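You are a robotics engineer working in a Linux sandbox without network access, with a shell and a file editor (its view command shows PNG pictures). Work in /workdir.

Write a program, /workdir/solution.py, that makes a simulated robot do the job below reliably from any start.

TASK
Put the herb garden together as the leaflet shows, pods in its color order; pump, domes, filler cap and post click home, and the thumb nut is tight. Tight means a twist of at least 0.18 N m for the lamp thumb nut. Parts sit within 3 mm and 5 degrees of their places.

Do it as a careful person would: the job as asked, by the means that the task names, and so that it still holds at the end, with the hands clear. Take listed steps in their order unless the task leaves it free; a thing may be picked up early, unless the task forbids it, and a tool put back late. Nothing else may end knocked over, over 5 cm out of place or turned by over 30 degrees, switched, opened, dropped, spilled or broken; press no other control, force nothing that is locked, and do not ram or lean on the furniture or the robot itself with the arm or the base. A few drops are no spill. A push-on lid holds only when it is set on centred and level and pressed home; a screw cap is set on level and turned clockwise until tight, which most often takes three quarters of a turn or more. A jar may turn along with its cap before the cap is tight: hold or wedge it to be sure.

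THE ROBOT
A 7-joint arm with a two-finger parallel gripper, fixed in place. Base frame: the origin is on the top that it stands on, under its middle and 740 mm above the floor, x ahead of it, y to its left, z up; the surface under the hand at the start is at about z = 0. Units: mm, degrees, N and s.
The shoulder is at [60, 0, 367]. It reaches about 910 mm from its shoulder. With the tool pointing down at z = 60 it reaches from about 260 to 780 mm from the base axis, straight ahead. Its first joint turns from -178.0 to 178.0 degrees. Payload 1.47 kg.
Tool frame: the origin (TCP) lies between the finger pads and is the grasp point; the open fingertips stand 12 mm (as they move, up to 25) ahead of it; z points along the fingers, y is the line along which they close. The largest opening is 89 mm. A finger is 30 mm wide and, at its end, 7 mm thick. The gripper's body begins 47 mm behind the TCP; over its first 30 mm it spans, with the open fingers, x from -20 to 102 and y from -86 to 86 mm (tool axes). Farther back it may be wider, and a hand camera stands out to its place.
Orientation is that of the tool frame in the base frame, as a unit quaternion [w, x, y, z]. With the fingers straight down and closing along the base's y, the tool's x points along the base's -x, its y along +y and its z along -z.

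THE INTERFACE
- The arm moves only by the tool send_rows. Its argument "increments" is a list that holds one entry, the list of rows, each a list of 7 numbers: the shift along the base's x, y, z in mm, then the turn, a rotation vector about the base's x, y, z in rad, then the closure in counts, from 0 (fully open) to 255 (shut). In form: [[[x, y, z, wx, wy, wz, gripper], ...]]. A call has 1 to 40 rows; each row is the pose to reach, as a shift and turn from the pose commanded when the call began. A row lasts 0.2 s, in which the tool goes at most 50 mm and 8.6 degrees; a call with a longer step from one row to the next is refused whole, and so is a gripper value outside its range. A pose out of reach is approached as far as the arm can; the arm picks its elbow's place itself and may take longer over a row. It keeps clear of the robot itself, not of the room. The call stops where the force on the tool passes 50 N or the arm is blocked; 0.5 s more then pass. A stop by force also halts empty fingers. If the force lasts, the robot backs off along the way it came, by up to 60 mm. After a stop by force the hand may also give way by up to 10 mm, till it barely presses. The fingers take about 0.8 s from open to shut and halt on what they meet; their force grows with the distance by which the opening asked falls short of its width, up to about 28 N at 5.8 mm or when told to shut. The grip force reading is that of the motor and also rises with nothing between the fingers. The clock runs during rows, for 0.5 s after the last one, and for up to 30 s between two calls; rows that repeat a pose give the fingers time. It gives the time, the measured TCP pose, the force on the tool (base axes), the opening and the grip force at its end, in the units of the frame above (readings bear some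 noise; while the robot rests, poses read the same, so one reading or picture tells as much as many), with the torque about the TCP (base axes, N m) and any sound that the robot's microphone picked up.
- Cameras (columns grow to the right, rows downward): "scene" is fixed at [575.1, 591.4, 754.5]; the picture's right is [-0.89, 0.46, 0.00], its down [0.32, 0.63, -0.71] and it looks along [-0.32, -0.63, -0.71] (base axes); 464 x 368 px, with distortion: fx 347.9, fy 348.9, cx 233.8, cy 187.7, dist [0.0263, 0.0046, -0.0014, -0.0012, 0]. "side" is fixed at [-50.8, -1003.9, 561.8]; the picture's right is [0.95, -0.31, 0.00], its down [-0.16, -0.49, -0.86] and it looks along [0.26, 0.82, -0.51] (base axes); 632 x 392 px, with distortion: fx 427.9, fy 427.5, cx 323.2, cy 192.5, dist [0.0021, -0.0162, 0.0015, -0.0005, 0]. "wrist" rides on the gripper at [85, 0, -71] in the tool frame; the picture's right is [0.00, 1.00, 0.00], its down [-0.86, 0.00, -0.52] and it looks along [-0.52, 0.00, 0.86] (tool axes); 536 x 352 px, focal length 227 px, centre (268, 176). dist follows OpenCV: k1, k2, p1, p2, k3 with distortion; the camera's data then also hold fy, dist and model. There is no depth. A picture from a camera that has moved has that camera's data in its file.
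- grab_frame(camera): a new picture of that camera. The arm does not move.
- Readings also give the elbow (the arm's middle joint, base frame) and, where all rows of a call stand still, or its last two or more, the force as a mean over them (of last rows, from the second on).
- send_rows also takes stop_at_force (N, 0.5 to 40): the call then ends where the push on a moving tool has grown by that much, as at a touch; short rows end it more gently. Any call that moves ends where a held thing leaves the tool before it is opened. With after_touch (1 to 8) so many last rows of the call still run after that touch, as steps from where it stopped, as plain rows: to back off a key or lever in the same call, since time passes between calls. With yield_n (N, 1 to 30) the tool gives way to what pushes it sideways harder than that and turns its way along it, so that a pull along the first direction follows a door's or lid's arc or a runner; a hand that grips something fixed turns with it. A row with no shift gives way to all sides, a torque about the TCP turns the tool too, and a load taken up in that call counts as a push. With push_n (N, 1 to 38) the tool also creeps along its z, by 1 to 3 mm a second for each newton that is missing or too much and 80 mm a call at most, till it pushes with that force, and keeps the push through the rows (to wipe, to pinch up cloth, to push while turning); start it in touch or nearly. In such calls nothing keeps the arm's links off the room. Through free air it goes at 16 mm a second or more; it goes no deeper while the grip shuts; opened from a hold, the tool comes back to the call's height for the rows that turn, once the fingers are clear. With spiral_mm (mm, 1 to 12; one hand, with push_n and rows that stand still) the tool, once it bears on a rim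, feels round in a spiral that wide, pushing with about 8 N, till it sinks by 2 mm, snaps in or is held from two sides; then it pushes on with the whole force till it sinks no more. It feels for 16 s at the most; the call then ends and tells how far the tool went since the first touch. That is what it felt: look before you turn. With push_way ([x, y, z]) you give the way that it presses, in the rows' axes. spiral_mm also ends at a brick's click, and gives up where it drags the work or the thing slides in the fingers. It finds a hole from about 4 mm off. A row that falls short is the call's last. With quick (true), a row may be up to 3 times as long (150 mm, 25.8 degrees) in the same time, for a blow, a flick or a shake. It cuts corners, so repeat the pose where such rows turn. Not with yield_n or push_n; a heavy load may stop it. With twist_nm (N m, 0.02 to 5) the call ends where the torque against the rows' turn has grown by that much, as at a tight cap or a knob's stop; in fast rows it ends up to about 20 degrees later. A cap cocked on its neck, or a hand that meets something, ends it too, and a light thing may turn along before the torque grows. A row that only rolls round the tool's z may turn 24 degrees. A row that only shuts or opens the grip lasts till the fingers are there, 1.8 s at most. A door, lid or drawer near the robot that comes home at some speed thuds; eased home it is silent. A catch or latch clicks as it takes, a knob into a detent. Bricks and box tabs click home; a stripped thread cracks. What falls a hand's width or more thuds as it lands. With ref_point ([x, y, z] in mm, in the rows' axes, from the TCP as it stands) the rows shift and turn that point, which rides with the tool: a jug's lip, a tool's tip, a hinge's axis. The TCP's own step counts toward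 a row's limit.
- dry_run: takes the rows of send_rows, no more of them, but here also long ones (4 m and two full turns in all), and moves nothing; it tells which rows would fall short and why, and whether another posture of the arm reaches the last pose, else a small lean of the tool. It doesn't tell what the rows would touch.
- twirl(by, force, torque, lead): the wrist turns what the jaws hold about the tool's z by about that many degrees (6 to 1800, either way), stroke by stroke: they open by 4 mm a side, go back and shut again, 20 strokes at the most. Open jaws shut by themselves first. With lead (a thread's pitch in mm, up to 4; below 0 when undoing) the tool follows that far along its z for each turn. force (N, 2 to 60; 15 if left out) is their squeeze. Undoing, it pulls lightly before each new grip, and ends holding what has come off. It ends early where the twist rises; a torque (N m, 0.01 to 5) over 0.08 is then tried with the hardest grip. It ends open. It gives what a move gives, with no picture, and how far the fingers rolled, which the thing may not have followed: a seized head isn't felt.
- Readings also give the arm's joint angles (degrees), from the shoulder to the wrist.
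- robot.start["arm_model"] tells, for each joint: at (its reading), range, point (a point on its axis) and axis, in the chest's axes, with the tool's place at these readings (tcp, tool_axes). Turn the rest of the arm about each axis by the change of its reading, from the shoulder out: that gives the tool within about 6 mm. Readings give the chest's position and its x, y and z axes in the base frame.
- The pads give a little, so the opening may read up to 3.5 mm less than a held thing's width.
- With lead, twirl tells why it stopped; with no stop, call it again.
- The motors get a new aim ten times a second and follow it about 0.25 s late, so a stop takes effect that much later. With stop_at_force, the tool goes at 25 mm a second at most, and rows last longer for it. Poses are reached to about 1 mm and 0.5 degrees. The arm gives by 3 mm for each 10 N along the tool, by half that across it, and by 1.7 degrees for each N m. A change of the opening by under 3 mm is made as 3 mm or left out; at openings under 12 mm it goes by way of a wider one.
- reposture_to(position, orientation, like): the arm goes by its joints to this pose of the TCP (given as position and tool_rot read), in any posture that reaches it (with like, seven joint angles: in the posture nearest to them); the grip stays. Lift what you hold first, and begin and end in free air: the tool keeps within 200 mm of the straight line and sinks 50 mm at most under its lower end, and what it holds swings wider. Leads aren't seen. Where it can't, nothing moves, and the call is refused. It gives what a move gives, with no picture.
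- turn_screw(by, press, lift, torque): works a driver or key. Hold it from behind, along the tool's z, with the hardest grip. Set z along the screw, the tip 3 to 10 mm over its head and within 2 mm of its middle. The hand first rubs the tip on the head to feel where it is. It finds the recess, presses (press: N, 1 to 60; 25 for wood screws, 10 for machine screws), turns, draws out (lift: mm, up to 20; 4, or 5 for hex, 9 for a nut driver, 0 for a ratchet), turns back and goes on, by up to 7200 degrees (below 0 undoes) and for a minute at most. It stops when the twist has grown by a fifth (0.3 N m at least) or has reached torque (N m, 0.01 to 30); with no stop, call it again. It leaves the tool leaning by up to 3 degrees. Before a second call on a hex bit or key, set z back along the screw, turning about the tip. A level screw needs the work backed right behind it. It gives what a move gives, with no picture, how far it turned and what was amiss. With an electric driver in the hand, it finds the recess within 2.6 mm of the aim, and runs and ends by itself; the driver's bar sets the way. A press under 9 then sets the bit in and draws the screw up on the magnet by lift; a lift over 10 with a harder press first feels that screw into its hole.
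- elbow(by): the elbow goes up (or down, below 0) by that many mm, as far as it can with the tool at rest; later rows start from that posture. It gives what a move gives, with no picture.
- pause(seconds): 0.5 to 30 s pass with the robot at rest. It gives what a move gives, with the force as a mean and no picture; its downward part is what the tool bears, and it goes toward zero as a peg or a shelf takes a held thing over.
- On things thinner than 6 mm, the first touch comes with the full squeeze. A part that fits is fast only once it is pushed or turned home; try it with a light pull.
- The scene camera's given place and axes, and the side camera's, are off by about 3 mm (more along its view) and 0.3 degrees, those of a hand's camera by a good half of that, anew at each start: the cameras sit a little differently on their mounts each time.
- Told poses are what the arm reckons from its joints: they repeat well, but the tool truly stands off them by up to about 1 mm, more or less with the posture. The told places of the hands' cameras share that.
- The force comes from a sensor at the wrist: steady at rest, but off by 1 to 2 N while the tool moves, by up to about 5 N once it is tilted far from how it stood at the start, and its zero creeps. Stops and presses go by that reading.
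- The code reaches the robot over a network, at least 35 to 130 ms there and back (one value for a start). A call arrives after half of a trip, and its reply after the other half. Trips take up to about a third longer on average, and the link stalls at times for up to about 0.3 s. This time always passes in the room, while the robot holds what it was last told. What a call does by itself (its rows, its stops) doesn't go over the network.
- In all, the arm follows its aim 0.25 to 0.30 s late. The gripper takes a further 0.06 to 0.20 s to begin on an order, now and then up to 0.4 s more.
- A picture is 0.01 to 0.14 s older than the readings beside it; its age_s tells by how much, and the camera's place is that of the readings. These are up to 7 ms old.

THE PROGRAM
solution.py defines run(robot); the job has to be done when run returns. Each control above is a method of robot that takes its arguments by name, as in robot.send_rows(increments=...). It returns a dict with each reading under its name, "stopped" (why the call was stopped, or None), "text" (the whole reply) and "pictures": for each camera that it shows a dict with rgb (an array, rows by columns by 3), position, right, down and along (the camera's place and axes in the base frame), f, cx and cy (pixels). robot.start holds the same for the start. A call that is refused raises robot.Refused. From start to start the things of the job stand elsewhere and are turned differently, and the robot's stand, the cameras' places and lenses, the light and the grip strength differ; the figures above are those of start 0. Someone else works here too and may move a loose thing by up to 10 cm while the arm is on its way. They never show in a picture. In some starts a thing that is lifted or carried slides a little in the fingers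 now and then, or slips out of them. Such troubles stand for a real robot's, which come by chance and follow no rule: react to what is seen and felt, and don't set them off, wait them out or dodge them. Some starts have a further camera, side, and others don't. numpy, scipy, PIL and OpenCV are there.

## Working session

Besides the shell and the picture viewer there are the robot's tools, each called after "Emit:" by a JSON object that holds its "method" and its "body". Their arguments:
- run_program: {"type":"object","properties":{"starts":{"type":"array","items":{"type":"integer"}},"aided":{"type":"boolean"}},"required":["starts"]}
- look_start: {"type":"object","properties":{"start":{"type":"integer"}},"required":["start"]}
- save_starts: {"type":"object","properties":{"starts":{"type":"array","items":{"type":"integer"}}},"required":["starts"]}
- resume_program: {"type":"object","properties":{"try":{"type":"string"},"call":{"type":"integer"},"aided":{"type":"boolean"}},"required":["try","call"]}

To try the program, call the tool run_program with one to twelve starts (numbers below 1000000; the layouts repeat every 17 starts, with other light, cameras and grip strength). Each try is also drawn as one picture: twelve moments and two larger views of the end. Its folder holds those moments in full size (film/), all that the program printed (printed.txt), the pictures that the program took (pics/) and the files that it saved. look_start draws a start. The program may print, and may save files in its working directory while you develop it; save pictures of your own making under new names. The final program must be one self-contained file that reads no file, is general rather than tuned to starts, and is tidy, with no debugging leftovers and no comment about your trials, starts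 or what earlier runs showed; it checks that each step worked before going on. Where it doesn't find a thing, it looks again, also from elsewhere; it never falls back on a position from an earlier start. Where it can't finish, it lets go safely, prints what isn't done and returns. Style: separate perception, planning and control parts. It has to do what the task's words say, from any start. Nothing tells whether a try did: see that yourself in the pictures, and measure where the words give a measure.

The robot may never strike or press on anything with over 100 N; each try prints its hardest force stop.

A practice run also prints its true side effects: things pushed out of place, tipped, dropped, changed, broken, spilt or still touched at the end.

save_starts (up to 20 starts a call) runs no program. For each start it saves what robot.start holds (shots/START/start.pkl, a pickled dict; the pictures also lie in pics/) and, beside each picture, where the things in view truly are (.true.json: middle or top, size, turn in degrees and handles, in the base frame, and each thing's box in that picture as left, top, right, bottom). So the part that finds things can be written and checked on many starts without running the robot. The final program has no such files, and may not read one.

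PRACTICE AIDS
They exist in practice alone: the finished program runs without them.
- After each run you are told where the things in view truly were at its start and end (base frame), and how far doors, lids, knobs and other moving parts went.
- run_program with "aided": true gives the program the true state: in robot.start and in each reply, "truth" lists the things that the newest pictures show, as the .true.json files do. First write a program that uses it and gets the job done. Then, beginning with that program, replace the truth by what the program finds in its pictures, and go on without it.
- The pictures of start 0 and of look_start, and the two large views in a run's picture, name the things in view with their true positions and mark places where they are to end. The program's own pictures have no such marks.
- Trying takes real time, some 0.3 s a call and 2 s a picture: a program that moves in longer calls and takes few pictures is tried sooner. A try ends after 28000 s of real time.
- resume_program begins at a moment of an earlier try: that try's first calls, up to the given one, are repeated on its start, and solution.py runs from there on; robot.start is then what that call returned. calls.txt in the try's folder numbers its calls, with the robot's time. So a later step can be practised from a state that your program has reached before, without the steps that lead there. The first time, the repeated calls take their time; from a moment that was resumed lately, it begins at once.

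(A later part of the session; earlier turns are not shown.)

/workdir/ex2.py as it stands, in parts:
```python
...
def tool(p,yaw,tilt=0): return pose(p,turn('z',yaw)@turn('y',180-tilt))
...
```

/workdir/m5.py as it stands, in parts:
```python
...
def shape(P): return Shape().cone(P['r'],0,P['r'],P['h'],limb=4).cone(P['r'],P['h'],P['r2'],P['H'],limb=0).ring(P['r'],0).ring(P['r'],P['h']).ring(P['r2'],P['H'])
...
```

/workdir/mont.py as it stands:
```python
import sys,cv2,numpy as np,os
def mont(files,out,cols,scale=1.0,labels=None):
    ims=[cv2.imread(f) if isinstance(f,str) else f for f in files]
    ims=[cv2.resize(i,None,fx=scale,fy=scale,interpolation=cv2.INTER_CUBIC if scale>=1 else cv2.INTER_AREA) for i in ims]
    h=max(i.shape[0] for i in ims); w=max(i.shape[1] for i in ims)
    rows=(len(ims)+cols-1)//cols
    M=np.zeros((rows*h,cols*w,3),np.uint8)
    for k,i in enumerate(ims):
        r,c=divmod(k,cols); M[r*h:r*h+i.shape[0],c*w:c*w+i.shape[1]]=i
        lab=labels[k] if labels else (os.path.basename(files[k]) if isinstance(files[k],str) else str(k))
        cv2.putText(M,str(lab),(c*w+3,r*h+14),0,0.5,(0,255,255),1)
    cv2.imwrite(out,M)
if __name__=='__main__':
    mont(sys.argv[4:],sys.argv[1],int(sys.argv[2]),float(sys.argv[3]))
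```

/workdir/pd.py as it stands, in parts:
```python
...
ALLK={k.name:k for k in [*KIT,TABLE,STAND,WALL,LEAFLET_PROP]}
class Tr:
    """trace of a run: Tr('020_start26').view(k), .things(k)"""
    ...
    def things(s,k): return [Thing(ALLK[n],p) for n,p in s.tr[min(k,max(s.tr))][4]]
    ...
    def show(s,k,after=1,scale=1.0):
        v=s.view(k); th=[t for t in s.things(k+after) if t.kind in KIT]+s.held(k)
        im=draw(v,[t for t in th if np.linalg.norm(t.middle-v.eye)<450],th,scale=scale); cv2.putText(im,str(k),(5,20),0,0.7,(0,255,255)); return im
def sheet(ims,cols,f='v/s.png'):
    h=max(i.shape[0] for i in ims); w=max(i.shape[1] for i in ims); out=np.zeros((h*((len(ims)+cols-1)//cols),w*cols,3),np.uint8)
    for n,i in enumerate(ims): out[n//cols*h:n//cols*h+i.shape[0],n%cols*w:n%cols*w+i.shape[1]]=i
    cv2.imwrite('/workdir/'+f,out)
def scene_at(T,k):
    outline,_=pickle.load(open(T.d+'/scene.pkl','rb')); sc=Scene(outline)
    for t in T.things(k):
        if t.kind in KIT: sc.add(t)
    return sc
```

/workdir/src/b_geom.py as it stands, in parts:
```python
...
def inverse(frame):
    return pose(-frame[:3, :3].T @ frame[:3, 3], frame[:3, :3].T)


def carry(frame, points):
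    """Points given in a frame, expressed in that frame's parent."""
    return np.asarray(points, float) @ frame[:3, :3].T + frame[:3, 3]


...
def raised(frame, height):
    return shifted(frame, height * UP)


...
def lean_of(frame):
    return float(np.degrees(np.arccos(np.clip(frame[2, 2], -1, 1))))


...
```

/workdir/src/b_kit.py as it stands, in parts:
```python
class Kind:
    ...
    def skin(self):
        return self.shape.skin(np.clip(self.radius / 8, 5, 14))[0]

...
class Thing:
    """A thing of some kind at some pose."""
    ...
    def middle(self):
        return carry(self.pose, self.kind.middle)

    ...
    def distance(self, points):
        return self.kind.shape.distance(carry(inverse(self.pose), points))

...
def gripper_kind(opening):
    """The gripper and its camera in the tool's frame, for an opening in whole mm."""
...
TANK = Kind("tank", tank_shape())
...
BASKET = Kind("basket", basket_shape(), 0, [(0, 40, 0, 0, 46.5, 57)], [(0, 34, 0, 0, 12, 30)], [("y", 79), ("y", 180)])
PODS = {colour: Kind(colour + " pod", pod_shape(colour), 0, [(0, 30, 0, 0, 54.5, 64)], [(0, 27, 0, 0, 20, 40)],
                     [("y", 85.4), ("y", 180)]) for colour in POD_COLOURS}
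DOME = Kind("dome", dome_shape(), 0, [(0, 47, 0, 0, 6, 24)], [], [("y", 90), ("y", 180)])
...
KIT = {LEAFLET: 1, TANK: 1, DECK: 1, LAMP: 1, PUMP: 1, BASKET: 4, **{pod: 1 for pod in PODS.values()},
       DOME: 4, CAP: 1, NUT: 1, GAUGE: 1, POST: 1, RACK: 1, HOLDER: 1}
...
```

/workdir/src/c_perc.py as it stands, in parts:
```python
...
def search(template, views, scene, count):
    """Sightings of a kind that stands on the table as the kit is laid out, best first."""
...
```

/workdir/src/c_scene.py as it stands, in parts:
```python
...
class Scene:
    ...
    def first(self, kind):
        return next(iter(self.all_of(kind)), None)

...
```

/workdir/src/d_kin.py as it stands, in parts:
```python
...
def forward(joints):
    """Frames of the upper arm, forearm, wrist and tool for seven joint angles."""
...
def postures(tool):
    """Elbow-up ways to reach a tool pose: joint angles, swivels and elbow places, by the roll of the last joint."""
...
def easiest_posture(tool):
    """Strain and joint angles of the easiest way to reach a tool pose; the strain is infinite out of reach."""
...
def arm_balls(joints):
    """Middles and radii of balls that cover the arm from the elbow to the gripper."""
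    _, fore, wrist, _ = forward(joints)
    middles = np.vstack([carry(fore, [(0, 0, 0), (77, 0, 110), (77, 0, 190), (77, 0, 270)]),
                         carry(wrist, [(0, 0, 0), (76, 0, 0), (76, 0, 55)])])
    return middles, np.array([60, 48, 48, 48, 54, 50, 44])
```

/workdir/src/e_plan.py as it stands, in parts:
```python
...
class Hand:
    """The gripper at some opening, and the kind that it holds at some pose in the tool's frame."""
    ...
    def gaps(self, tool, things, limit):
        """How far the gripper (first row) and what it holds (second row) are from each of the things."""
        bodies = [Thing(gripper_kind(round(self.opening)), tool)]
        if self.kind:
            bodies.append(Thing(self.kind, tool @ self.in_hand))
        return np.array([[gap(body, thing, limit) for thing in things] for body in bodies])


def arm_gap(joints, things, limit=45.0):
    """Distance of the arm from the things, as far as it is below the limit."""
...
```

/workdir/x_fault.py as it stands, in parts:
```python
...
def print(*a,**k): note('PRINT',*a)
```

```bash
cd /workdir && cat > t62.py <<'E'
exec(open('/workdir/pd.py').read())
T=Tr('034_start62')
for k,z in ((22,52.6),(29,52.2),(36,52.4),(43,53.7),(50,45.7)):
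    sc=scene_at(T,k+1 if k==50 else k); tool=T.tr[k][2]; tool=raised(tool,z-tool[2,3]); g=Hand(28).gaps(tool,sc.things,40)[0]
    print(k,[(t.kind.name,round(x,1)) for t,x in zip(sc.things,g) if x<25],np.round(tool[:3,3]),np.round(tool[:3,:3].T,1).tolist())
    for t in (sc.first(TANK),sc.stand):
        P=carry(inverse(tool)@t.pose,t.kind.shape.skin(2)[0]); d=gripper_kind(28).shape.distance(P); print('   ',t.kind.name,np.round(P[d.argmin()]),round(d.min(),1))
sc=scene_at(T,113)
for j in ([17,26,8,139,25,3,-49],[16,27,8,138,24,2,-48]):
    j=np.array(j,float); m,r=arm_balls(j)
    for t in sc.things:
        d=t.distance(m)-r
        if d.min()<40: print(t.kind.name,round(d.min(),1),d.argmin(),np.round(m[d.argmin()]),r[d.argmin()],np.round(t.middle))
    print(np.round(forward(j)[3][:3,3]),[np.round(x) for x in forward(j)[:2]])
E
python3 t62.py; grep -h "refused\|blocked" runs/0[23]*/log.txt | grep -v PRINT | sed 's/^\[[ 0-9]*\] *//; s/the commanded pose is now the measured one//' | cut -c1-170 | sort | uniq | head -40
```

```text
22 [('table', np.float64(24.0)), ('deck', np.float64(7.9)), ('tank', np.float64(8.6))] [208. 240.  53.] [[0.6, 0.7, -0.4], [0.7, -0.7, 0.0], [-0.3, -0.3, -0.9]]
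    tank [ -9.  55. -34.] 8.6
    stand [-59. -35.  18.] 46.4
29 [('deck', np.float64(7.8)), ('tank', np.float64(6.9))] [203. 233.  52.] [[0.7, 0.7, 0.0], [0.7, -0.7, 0.0], [0.0, -0.0, -1.0]]
    tank [-10.  53. -33.] 6.9
    stand [-53. -36. -48.] 32.2
36 [('table', np.float64(25.0)), ('deck', np.float64(7.8)), ('tank', np.float64(6.9))] [206. 237.  52.] [[-0.7, -0.7, 0.2], [-0.7, 0.7, 0.0], [-0.1, -0.1, -1.0]]
    tank [ 10. -53. -34.] 7.0
    stand [ 77.  27. -32.] 28.3
43 [('deck', np.float64(7.9)), ('tank', np.float64(8.7))] [208. 240.  54.] [[0.6, 0.7, -0.4], [0.7, -0.7, 0.0], [-0.3, -0.3, -0.9]]
    tank [ -9.  55. -33.] 8.7
    stand [-59. -36.  19.] 45.9
50 [('table', np.float64(16.6)), ('tank', np.float64(7.1))] [212. 242.  46.] [[-0.6, -0.6, 0.5], [-0.7, 0.7, 0.0], [-0.4, -0.4, -0.8]]
    tank [ 15. -54. -40.] 7.1
    stand [62. 37. 24.] 49.1
post -1.3 4 [368. 143. 298.] 54 [376. 110. 153.]
[483. 181.  70.] [array([[  1.,  -0.,   0.,  60.],
       [  0.,   1.,   0.,   0.],
       [ -0.,   0.,   1., 367.],
       [  0.,   0.,   0.,   1.]]), array([[  1.,   0.,   0., 225.],
       [  0.,  -1.,   0.,  58.],
       [  0.,  -0.,  -1., 608.],
       [  0.,   0.,   0.,   1.]])]
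post -6.5 4 [374. 139. 295.] 54 [376. 110. 153.]
[494. 176.  69.] [array([[  1.,  -0.,   0.,  60.],
       [  0.,   1.,   0.,   0.],
       [ -0.,   0.,   1., 367.],
       [  0.,   0.,   0.,   1.]]), array([[  1.,   0.,   0., 230.],
       [  0.,  -1.,   0.,  56.],
       [  0.,  -0.,  -1., 604.],
       [  0.,   0.,   0.,   1.]])]
refused it found no way there; nothing moved [ -57.  -27.   -5.  165.   19.   55. -134.] [-93. -23.   7. 176.  49.  36.   9.]
refused it found no way there; nothing moved [ -62.  -28.    0.  143.   19.   77. -128.] [ -81.  -45.   12.  152.   24.   87. -138.]
refused it found no way there; nothing moved [ -77.  -38.    9.  148.   21.   84. -136.] [-73. -19.  57. 175.  46.  22. -54.]
refused it found no way there; nothing moved [ -78.   53.   12.   82.   66.   48. -120.] [-112.   18.   37.  135.   81.    8.   66.]
refused it found no way there; nothing moved [ -94.   32.   -2.   77.   22.   78. -111.] [-116.  -13.   49.  175.   36.   17.   48.]
refused it found no way there; nothing moved [ 17.  -7.  -7. 138.  -1.  49. -96.] [-82. -49.  19. 163.  16.  66. -84.]
refused it found no way there; nothing moved [-106.  -59.   31.  150.   26.   85.   82.] [-80. -51.  14. 153.  11.  77. 129.]
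refused it found no way there; nothing moved [-110.   16.   18.  136.   75.   21.   62.] [-119.   52.    6.   80.   45.   81. -135.]
refused it found no way there; nothing moved [-111.  -64.   34.  153.   32.   86.  134.] [-80. -51.  14. 153.  11.  77.  99.]
refused it found no way there; nothing moved [-112.  -65.   36.  153.   32.   87.  150.] [-83. -52.  16. 153.  13.  78. -24.]
refused it found no way there; nothing moved [-136.  -81.   42.  148.   43.  104.  169.] [-83. -52.  16. 153.  13.  78. -24.]
refused it found no way there; nothing moved [-14.  27. -19. 122.  16.  33. 137.] [-86. -53.   3. 161.   2.  73.   0.]
refused it found no way there; nothing moved [-14. -41. -22. 174. -20.  46.  -9.] [-71. -18.  54. 175.  43.  22. -51.]
refused it found no way there; nothing moved [-14. -41. -23. 174. -21.  46.  -9.] [-70. -18.  53. 175.  43.  21. -51.]
refused it found no way there; nothing moved [-140.  -82.   42.  147.   44.  107.  171.] [-80. -51.  14. 153.  11.  77.  99.]
refused it found no way there; nothing moved [-17.  62.   1.  53.  24.  40. 133.] [-38.  46.   1.  71.  -4.  95.  -6.]
refused it found no way there; nothing moved [-34. -25.  36. 173.  29.  32. 153.] [-60. -16.  68. 171.  46.  21. 141.]
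refused it found no way there; nothing moved [-41. -20.  38. 161.  -0.  52. 144.] [-58. -21.  44. 174.  18.  33. 141.]
refused it found no way there; nothing moved [-42. -24.  46. 169.  33.  32. 156.] [-54. -18.  64. 173.  48.  22. 147.]
refused it found no way there; nothing moved [-54. -25.  55. 168.  38.  33. 151.] [-63. -17.  70. 171.  49.  22. 144.]
refused it found no way there; nothing moved [-54. -32.   0. 170.   0.  41.  90.] [-77. -48.  20. 156.  16.  71.  75.]
refused it found no way there; nothing moved [-61. -12.   9. 155. -34.  33.  96.] [-83. -35.  -2. 152.  20.  53. -66.]
refused it found no way there; nothing moved [-66.   6. -16. 109.   2.  65. 105.] [-83. -51.  17. 154.  13.  76.  96.]
refused it found no way there; nothing moved [-73.  24.  -2. 125.   2.  31. -16.] [-82. -51.  18. 159.  14.  71. -24.]
refused it found no way there; nothing moved [-82. -51.  18. 161.  15.  68.  96.] [-83. -52.  17. 155.  13.  76.  96.]
refused it found no way there; nothing moved [-83. -52.  16. 152.  13.  78. -24.] [-83. -52.  16. 153.  13.  77. -24.]
refused it found no way there; nothing moved [-90.  20.   0. 123.  -0.  37. -91.] [-83. -50.  18. 159.  15.  71. 111.]
refused it found no way there; nothing moved [113.  -9.  -5. 123. -21.  76. 120.] [100.  -8.   8.  96. -18. 100. 111.]
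reply None stopped in row 11: the arm was blocked (forearm on something outside);  w 48.0 [ 17.  26.   8. 139.  25.   3. -49.]
reply None stopped in row 2: the arm was blocked (arm near the robot's body);  w 28.1
reply None stopped in row 3: the arm was blocked;  w 29.7 [-82. -50.  18. 162.  16.  67. -24.]
reply None stopped in row 4: the arm was blocked (forearm on something outside);  w 48.0 [ 16.  24.   8. 138.  24.   3. -48.]
reply None stopped in row 4: the arm was blocked (forearm on something outside);  w 48.0 [ 16.  26.   8. 138.  25.   2. -49.]
reply None stopped in row 4: the arm was blocked (forearm on something outside);  w 48.0 [ 16.  27.   8. 138.  24.   2. -48.]
reply None stopped in row 5: the arm was blocked (arm near the robot's body);  w 28.1
reply None the arm was blocked (arm near the robot's body);  w 48.4 [-83. -52.  16. 155.  13.  76.  96.]
```

```bash
cd /workdir && cat > t63.py <<'E'
exec(open('/workdir/pd.py').read())
T=Tr('034_start62'); sc=scene_at(T,113); tool=T.tr[113][2]
for z in (0,-20,-40,-66):
    t=raised(tool,z); s,j=easiest_posture(t); print(round(t[2,3]),round(s,2),np.round(j),round(arm_gap(j,sc.things),1))
    J,sw,el=postures(t); print('   ',[(int(a[6]),int(b),int(arm_gap(a,sc.things))) for a,b in zip(J,sw) if abs(b)<40][::2])
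E
python3 t63.py; ls runs/034_start61/film | head -20; python3 -c "
import cv2,numpy as np
a=cv2.imread('/workdir/start0/pics/000_side.png');b=cv2.imread('/workdir/start0/pics/000_scene.png');h=max(a.shape[0],b.shape[0])
cv2.imwrite('/workdir/v/s.png',np.hstack([np.pad(x,((0,h-x.shape[0]),(0,0),(0,0))) for x in (a,b)]))"
```

```text
94 0.06 [ 20.  21.   4. 140.  22.   9. -45.] 19.6
    [(-165, 27, 41), (-159, 32, 41), (-153, 38, 41), (-78, -21, 41), (-72, -12, 41), (-66, -7, 36), (-59, -4, 30), (-54, -1, 25), (-48, 0, 21), (-42, 2, 17), (-36, 3, 14), (-29, 5, 12), (-24, 6, 11), (-18, 7, 11), (-12, 9, 11), (-6, 11, 13), (0, 13, 15), (6, 16, 18), (12, 20, 23), (18, 26, 27), (24, 37, 32), (93, -32, 41), (99, -24, 41), (105, -19, 41), (111, -15, 41), (117, -11, 41), (123, -8, 41), (129, -5, 41), (135, -2, 41), (141, 0, 41), (147, 3, 41), (153, 6, 41), (159, 8, 41), (165, 11, 41)]
74 0.13 [ 27.  25.  -0. 138.  37.   7. -57.] 11.7
    [(-165, 25, 34), (-159, 29, 34), (-153, 35, 34), (-84, -28, 34), (-78, -14, 33), (-72, -7, 26), (-66, -3, 20), (-59, -1, 14), (-54, 0, 8), (-48, 2, 3), (-42, 3, 0), (-36, 4, -4), (-29, 5, -7), (-24, 6, -8), (-18, 7, -8), (-12, 8, -7), (-6, 9, -5), (0, 11, -2), (6, 13, 1), (12, 16, 7), (18, 21, 12), (24, 30, 18), (87, -38, 34), (93, -27, 34), (99, -21, 34), (105, -16, 34), (111, -13, 34), (117, -9, 34), (123, -6, 34), (129, -4, 34), (135, -1, 34), (141, 1, 34), (147, 3, 34), (153, 6, 34), (159, 8, 34), (165, 11, 34)]
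54 0.2 [ 32.  29.  -3. 135.  52.   7. -69.] 11.1
    [(-165, 24, 31), (-159, 27, 31), (-153, 31, 31), (-147, 38, 31), (-84, -16, 28), (-78, -7, 21), (-72, -3, 14), (-66, 0, 7), (-59, 1, 0), (-54, 2, -5), (-48, 3, -12), (-42, 4, -18), (-36, 5, -23), (-29, 5, -26), (-24, 6, -28), (-18, 6, -28), (-12, 7, -27), (-6, 8, -23), (0, 9, -18), (6, 11, -12), (12, 13, -5), (18, 17, 1), (24, 23, 8), (84, -38, 31), (90, -26, 31), (96, -20, 31), (102, -15, 31), (108, -12, 31), (114, -9, 31), (119, -6, 31), (126, -4, 31), (132, -1, 31), (138, 0, 31), (144, 2, 31), (150, 5, 31), (156, 7, 31), (162, 9, 31)]
28 0.3 [ 34.  35.  -5. 131.  65.   7. -81.] 13.4
    [(-165, 21, 20), (-159, 24, 20), (-153, 28, 20), (-147, 32, 20), (-90, -18, 20), (-84, -5, 16), (-78, 0, 9), (-72, 2, 2), (-66, 3, -4), (-59, 4, -11), (-54, 5, -18), (-48, 5, -25), (-42, 6, -32), (-36, 6, -40), (-29, 6, -48), (-24, 6, -54), (-18, 6, -51), (-12, 6, -43), (-6, 6, -35), (0, 7, -29), (6, 7, -21), (12, 9, -14), (18, 11, -6), (24, 15, 0), (29, 23, 7), (81, -34, 20), (87, -23, 20), (93, -17, 20), (99, -13, 20), (105, -10, 20), (111, -8, 20), (117, -6, 20), (123, -3, 20), (129, -1, 20), (135, 0, 20), (141, 2, 20), (147, 4, 20), (153, 6, 20), (159, 8, 20), (165, 10, 20)]
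00_0s.png
01_51s.png
02_104s.png
03_178s.png
04_282s.png
05_440s.png
06_720s.png
07_890s.png
08_1100s.png
09_1368s.png
10_1684s.png
11_2023s.png
```

View /workdir/runs/034_start61/film.png

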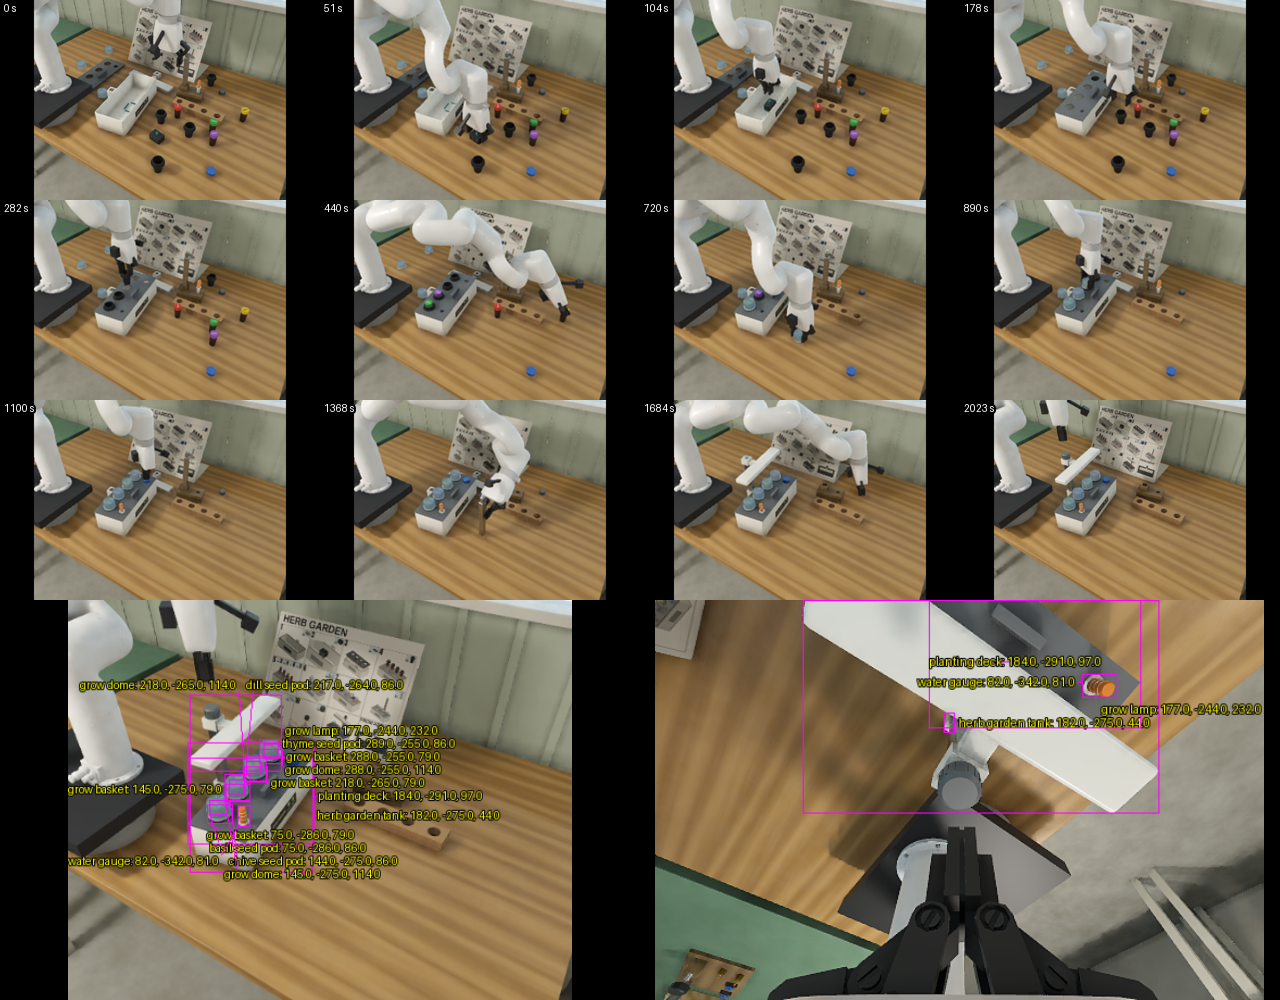

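```bash
cd /workdir && python3 - <<'E'
exec(open('/workdir/pd.py').read())
T=Tr('034_start61')
for k in (62,63,64,65,66,77):
    h=[Thing(ALLK[T.tr[k+1][5][0]],T.tr[k][2]@T.tr[k+1][5][1])] if T.tr[k+1][5] else []
    c=T.tr[k][2][:3,3]
    print(k,np.round(c,1),[(t['name'][5:],t['centre'],t['tilt']) for t in T.tr[k][8] if np.linalg.norm(np.array(t['centre'][:2])-c[:2])<25],[np.round(x.middle,1) for x in h],[(t.kind.name,np.round(t.middle[:2],1)) for t in T.things(k+1) if np.linalg.norm(t.middle[:2]-c[:2])<25 and t.kind in KIT])
ims=[]
for k in (63,64,65,77):
    im=T.show(k,scale=2.0); ims.append(im[150:600,270:800])
sheet(ims,2)
E
grep -h -A3 "garden pic" runs/034*/log.txt | grep -B3 -A0 "spiral" | wc -l; for s in 53 54 56 57 59 61 62 63; do awk '/\] plan /{n=$0; sub(/.*plan /,"",n); sub(/ \(.*/,"",n)} /spiral/{printf "%s; ", n}' runs/034_start$s/log.txt; echo " <- $s"; done
```

```text
62 [320.6 144.   94.1] [('dome', [322.0, 143.0, 19.0], 0)] [] []
63 [321.  143.1  27.9] [('dome', [321.0, 142.0, 19.0], 0)] [array([320.9, 143.3,  18.4])] []
64 [ 145.2 -273.7  168.1] [(' seed pod', [145.0, -274.0, 86.0], 0), ('basket', [146.0, -275.0, 79.0], 0), ('dome', [145.0, -273.0, 159.0], 0)] [array([ 144.9, -273.5,  159.2])] [('basket', array([ 145.4, -274.5])), ('purple pod', array([ 144.9, -274.1]))]
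65 [ 144.9 -273.8  168.2] [(' seed pod', [144.0, -276.0, 86.0], 0), ('basket', [145.0, -277.0, 79.0], 0), ('dome', [150.0, -276.0, 160.0], 19)] [array([ 147. , -274.5,  159.4])] [('basket', array([ 145.3, -274.9])), ('purple pod', array([ 143.3, -275.8]))]
66 [ 109.6 -496.2  114.1] [('dome', [109.0, -496.0, 108.0], 1)] [] []
77 [ 143.3 -275.4  168.3] [(' seed pod', [144.0, -276.0, 86.0], 0), ('basket', [145.0, -277.0, 79.0], 0), ('dome', [143.0, -276.0, 158.0], 0)] [] [('basket', array([ 144.8, -274.5])), ('purple pod', array([ 144.3, -276.1])), ('dome', array([ 144.3, -276.1]))]
29
dome 4;  <- 53
dome 1; dome 2;  <- 54
dome 1;  <- 56
dome 2; gauge; lamp;  <- 57
dome 2; gauge;  <- 59
dome 1; dome 2; dome 2; dome 4; post; post;  <- 61
dome 1; dome 2; dome 3; dome 4; filler cap; lamp;  <- 62
dome 1; post; post; post;  <- 63
```

View /workdir/v/s.png

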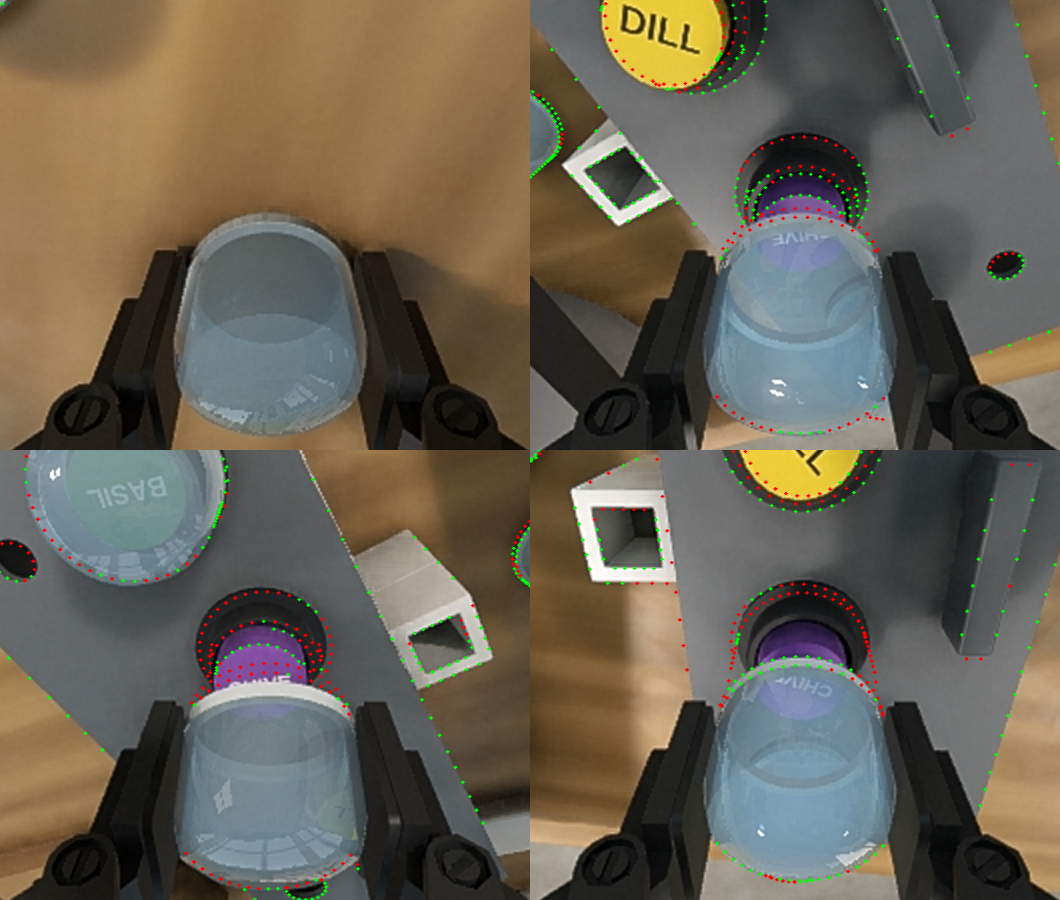

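```bash
cd /workdir && cat > t64.py <<'E'
exec(open('/workdir/pd.py').read())
import re
rows=[]
for d in sorted(glob.glob('/workdir/runs/034_*')+glob.glob('/workdir/runs/026_*')):
    try: T=Tr(os.path.basename(d))
    except Exception: continue
    L=open(d+'/log.txt').read()
    for k in T.tr:
        if not(T.tr[k][5] and T.tr[k][5][0]=='dome' and k+1 in T.tr and not T.tr[k-1][5] and T.tr[k][8]): continue
        tool=T.tr[k][2]; c=tool[:3,3]; th=T.things(k+1)
        near=lambda ts,f:min(ts,key=lambda t:np.linalg.norm(f(t)[:2]-c[:2]))
        tr={n:np.array(near([t for t in T.tr[k][8] if n in t['name']] or [{'centre':[0,0,0]}],lambda t:np.array(t['centre']))['centre']) for n in ('basket','pod','dome')}
        if np.linalg.norm(tr['dome'][:2]-c[:2])>30 or np.linalg.norm(tr['basket'][:2]-c[:2])>30: continue
        b=near([t for t in th if t.kind is BASKET],lambda t:t.middle); p=near([t for t in th if t.kind in PODS.values()],lambda t:t.middle)
        g=Thing(DOME,tool@T.tr[k][5][1]).middle
        m=re.search(r'slide \[(.*?)\].*\n.*garden pic %d .*\n(.*\n.*\n.*\n.*\n)'%k,L)
        if not m: continue
        sl=np.array(m.group(1).split(),float); sp='spiral' in m.group(2)
        y=tool[:2,1]/np.linalg.norm(tool[:2,1]); R=np.array([[y[1],-y[0]],y]); R[0]*=np.sign(R[0]@tool[:2,0])
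        f=lambda v:R@v[:2]
        rows.append(np.r_[f(b.middle-tr['basket']),f(p.middle-tr['basket']),f(g-tr['dome']),f(sl),f(p.middle-tr['basket']-(g+sl-tr['dome'])),f(b.middle-tr['basket']-(g-tr['dome'])),sp])
        print(d[-2:],k,' '.join('%4.1f'%x for x in rows[-1][:-1]),'SPIRAL'*sp,round(180-lean_of(tool)))
r=np.array(rows); print('basket err, pod-as-basket err, gripped err, slide, total now, total alt'); print(r.mean(0)); print(r.std(0))
E
python3 t64.py
```

```text
35 59  0.1 -0.0  0.3  0.8 -0.6  0.6  0.0  0.0  0.9  0.2  0.7 -0.6  0
35 67  0.5  0.8 -0.3  1.0 -0.2 -0.2  0.0  0.0 -0.2  1.2  0.7  1.0 SPIRAL 0
35 71 -1.2 -0.0 -1.6  0.2 -0.1 -0.7  0.2  0.6 -1.7  0.3 -1.1  0.7  12
39 63 -0.2 -0.3 -0.8 -0.4 -0.2  0.2  0.0  0.0 -0.6 -0.6  0.1 -0.5  0
39 67  1.0 -0.6 -0.3 -0.5 -0.1 -0.1  0.0  0.0 -0.2 -0.4  1.0 -0.5  0
39 71 -1.4 -0.3 -1.4 -0.7  0.1 -0.1 -0.3  0.3 -1.3 -1.0 -1.5 -0.2 SPIRAL 12
40 56  2.0 -0.4  1.8  0.3  0.1 -0.2  0.3 -0.4  1.4  0.9  1.8 -0.2 SPIRAL 12
40 63  1.3 -0.9  1.0 -1.9  0.1 -0.6 -0.6 -0.7  1.5 -0.6  1.2 -0.3 SPIRAL 0
40 71  0.4 -0.5  0.9 -1.2  0.4  0.4  0.0 -0.7  0.5 -0.9  0.0 -0.9  12
43 60 -1.4  0.2 -1.4  1.3  0.9  0.0  0.3 -0.1 -2.6  1.5 -2.3  0.2  0
43 68 -0.3  0.5 -0.1  0.5  0.1  0.1  0.0 -0.2 -0.2  0.5 -0.4  0.3  0
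43 72  0.2 -1.0  0.4 -1.2  0.3 -0.5  0.3 -0.5 -0.2 -0.2 -0.1 -0.5  0
53 69 -0.9  0.0 -1.8 -0.4 -0.3  0.0  1.3 -0.4 -2.7  0.1 -0.5  0.0  0
53 73 -0.5 -0.5 -0.5 -0.5 -0.5 -0.6  2.3  0.4 -2.2 -0.3  0.1  0.1  0
53 77 -0.5 -0.2 -0.7 -0.4 -0.1  0.1  0.0 -0.9 -0.6  0.4 -0.4 -0.4 SPIRAL 12
54 56 -0.0 -0.5 -0.2 -1.1 -0.1  0.4  0.0  0.0 -0.1 -1.5  0.1 -0.9 SPIRAL 12
54 60  0.2  0.5 -0.1  1.1  0.2  0.6  0.4  0.4 -0.8  0.1  0.0 -0.2 SPIRAL 12
54 64  0.1  0.1  0.5  0.8 -0.4  0.6 -0.0 -0.3  0.9  0.5  0.5 -0.5  0
56 59 -0.8 -0.0 -2.0  0.0 -0.2 -0.3 -0.2 -0.4 -1.7  0.7 -0.6  0.3 SPIRAL 0
56 67 -0.1 -0.4 -0.1 -0.6 -1.2  0.4  0.0  0.0  1.0 -1.0  1.1 -0.8  0
56 71 -1.3 -0.7 -1.4 -1.5 -0.5  0.3  0.1 -0.3 -1.0 -1.5 -0.8 -0.9  12
57 56 -1.9 -0.1 -0.9  0.6 -1.1 -0.0  0.3  0.4 -0.2  0.3 -0.8 -0.1  12
57 60 -0.2 -0.7  0.2 -1.8 -0.9 -1.0  0.0  0.0  1.0 -0.8  0.6  0.2 SPIRAL 0
57 67 -0.3 -0.1 -0.4 -0.4 -1.7  0.5  1.4 -0.1 -0.1 -0.8  1.4 -0.6  12
59 75 -0.9 -0.9 -0.4 -0.5  0.2 -0.5  0.0  0.0 -0.5 -0.1 -1.1 -0.5  0
59 79  0.4  0.8 -1.1  0.6 -0.3 -0.2  0.0  0.0 -0.8  0.8  0.7  1.0 SPIRAL 0
59 83 -0.1 -0.8  0.3 -1.0 -0.8 -0.6 -0.1 -0.7  1.1  0.3  0.7 -0.2  0
61 64 -0.8 -0.3 -1.3 -0.5  0.7  0.5 -0.3  0.0 -1.7 -1.0 -1.5 -0.8 SPIRAL 0
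61 77  0.1 -2.5 -0.6 -1.0  0.7 -0.5  0.0  0.0 -1.3 -0.5 -0.6 -2.0  0
61 81  1.1 -0.4  1.6 -0.5 -0.0  0.4 -0.4 -0.1  2.0 -0.8  1.1 -0.8  12
61 85 -1.3 -1.0 -1.5 -2.0 -0.1 -0.3  0.0  0.0 -1.4 -1.7 -1.3 -0.7 SPIRAL 22
62 89  0.9  0.1  0.1 -0.5  0.8 -0.2 -0.0 -0.4 -0.7  0.1  0.1  0.3 SPIRAL 12
62 92 -0.3 -0.7 -1.6 -2.1  0.4 -0.7  0.6  0.2 -2.6 -1.7 -0.7 -0.0 SPIRAL 0
62 100  0.1 -1.2 -1.3 -2.0  1.3 -0.2 -0.2 -0.5 -2.4 -1.4 -1.2 -1.0 SPIRAL 12
63 68  0.6 -0.7  0.7 -1.2  0.2  0.1  1.2 -0.0 -0.8 -1.3  0.4 -0.9 SPIRAL 12
63 72  0.7  0.3  0.2 -0.5  0.1 -0.1  0.0  0.0  0.0 -0.4  0.6  0.4  0
63 76  0.8 -0.2  0.4  0.1  0.6  0.2  0.0  0.0 -0.2 -0.1  0.2 -0.4  0
basket err, pod-as-basket err, gripped err, slide, total now, total alt
[-0.1  -0.34 -0.36 -0.46 -0.05 -0.05  0.18 -0.12 -0.49 -0.29 -0.05 -0.29  0.43]
[0.84 0.6  0.93 0.92 0.59 0.42 0.54 0.33 1.21 0.81 0.93 0.59 0.5 ]
```

```bash
cd /workdir && for f in runs/034*/log.txt runs/026*/log.txt; do awk -v s=${f:14:2} '/\] plan /{n=$0; sub(/.*plan /,"",n); sub(/ \(.*/,"",n)} /feel False/{l=$0; sub(/.*off /,"",l); sub(/ z.*/,"",l)} /spiral/{m=$0; sub(/.*moved /,"",m); sub(/ z.*/,"",m); getline a; getline b;  sub(/^\[[ 0-9]*\] */,"",a); sub(/^\[[ 0-9]*\] */,"",b); print s,n,l,m,"|",substr(a,1,42),"|",substr(b,1,40)}' $f; done | grep -v post
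```

```text
53 dome 4 [ 0.1 -0.7 14.2] [ -0.1  -0.7 -17.1] | bear 8.0 k2.5 moved [0. 0. 0.] [] | garden pic 78 True s0.63 n309 tank [-0.3
54 dome 1 [-0.   0.3 14.6] [ -1.7  -1.8 -10.9] | bear 8.0 k11.2 moved [0.2 0.  0.1] [[-1,-1 | garden pic 57 True s0.48 n280 tank [-0.2
54 dome 2 [ 0.4 -0.1 13.9] [  0.2  -0.2 -15.7] | bear 8.0 k8.4 moved [0. 0. 0.] [] | garden pic 61 True s0.48 n361 tank [0.  
56 dome 1 [-0.2  0.6 14.1] [ -1.    1.1 -14.2] | bear 8.0 k7.4 moved [0. 0. 0.] [] | garden pic 60 True s0.52 n279 tank [-1.4
57 dome 2 [ 0.4  0.2 14.6] [  0.    0.5 -13.8] | bear 8.0 k9.4 moved [0. 0. 0.] [] | plan dome 3 ('0.6 tilt 12 at', [265.0, 1
57 gauge [ 0.7 -0.8 63. ] [ -0.4   2.6 -59.4] | garden pic 72 True s0.53 n227 tank [-0.3   | sight pic 72 gauge m0.47 s0.43 n77 d [-0
57 lamp [ 0.8  0.  25.6] [ -1.5   0.7 -20.8] | bear 10.0 k5.8 moved [ 0.1  0.  -0.1] [[-1 | garden pic 82 True s0.56 n179 tank [0.  
59 dome 2 [ 0.9  0.1 14.3] [ -0.1  -1.1 -11. ] | bear 8.0 k6.9 moved [ 0.  -0.3  0. ] [[-1, | garden pic 80 True s0.57 n388 tank [-0.2
59 gauge [-0.1 -0.7 63.6] [  2.4  -0.2 -59.7] | garden pic 92 True s0.54 n272 tank [ 0.8 - | sight pic 92 gauge m0.61 s0.55 n68 d [ 0
61 dome 1 [-0.1 -0.7 14.1] [  2.    0.6 -11.4] | bear 8.0 k7.2 moved [-0.1 -0.9 -0.6] [[0,1 | garden pic 61 True s0.58 n305 tank [0.2 
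61 dome 2 [ 0.2 -0.5 15.3] [-3.2 -0.8 -6.4] | PRINT dome 2: the part stops 6 mm above it | slide [ 1.8 -0.6  0.6] [0.6 1.6 0. ] s0.
61 dome 2 [ 0.3 -0.1 20.4] [-1.   0.1 -7.1] | PRINT dome 2: the part stops 10 mm above i | slide [-0.1  0.1  2.6] [-0.7 -3.3 -0. ] 
61 dome 4 [ 0.3  0.2 14.8] [ -2.2  -2.5 -12.2] | bear 8.0 k4.8 moved [ 0.6 -0.2 -0.2] [[-1, | garden pic 86 True s0.56 n327 tank [-1.2
62 dome 1 [ 0.2  0.1 14.6] [  1.   -0.6 -11.9] | bear 8.0 k9.3 moved [0. 0. 0.] [] | plan dome 2 ('0.6 tilt 0 at', [302.0, 45
62 dome 1 [-0.1 -0.2 16.2] [ -0.9  -2.  -13.3] | bear 8.0 k8.2 moved [0.2 0.  0. ] [[0,0,3] | garden pic 93 True s0.44 n376 tank [0.3 
62 dome 3 [ 0.2 -0.4 13.6] [  0.4   0.8 -10.1] | bear 8.0 k6.4 moved [ 0.2 -0.1 -0.1] [[0,0 | garden pic 97 True s0.44 n436 tank [0.2 
62 dome 4 [ 0.6 -0.3 14.9] [  0.5  -1.5 -10.8] | bear 8.0 k4.7 moved [ 0.5 -0.2  0. ] [[-2, | garden pic 101 True s0.58 n327 tank [-1.
62 lamp [ 0.2 -0.6 23.7] [  9.6  10.2 -20.2] | garden pic 123 False s0.23 n105 tank [ 0.  | find_again tank True [9. 9. 0.]
63 dome 1 [ 0.2 -0.3 14.8] [ -0.6  -1.3 -12.9] | bear 8.0 k12.1 moved [0.1 0.  0. ] [[-1,1, | garden pic 69 True s0.44 n270 tank [-0.7
35 dome 3 [ 0.2  0.2 14.6] [  1.1   0.8 -14.9] | bear 8.0 k3.9 moved [0. 0. 0.] [] | garden pic 68 True s0.54 n431 tank [-0.6
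39 dome 4 [ 0.1 -0.1 15. ] [ -2.4   0.  -17.2] | bear 8.0 k3.4 moved [0. 0. 0.] [] | garden pic 72 True s0.69 n311 tank [-0.8
40 dome 1 [ 0.  -0.4 14.8] [ -0.8   2.5 -12.3] | bear 8.0 k11.4 moved [0.3 0.  0.1] [[-1,0, | garden pic 57 True s0.45 n483 tank [0.1 
40 dome 2 [ 0.4 -0.2 14.7] [ -5.3   2.  -12.5] | bear 8.0 k9.5 moved [ 0.4 -0.7 -0.1] [[-2, | garden pic 64 True s0.46 n398 tank [-1.9
41 pump [ 0.3 -0.7  7.3] [ -5.1  -1.8 -16.5] | bear 22.0 k11.4 moved [0. 0. 0.] [] | plan deck ('2.2 tilt 22 at', [241.0, 169
```

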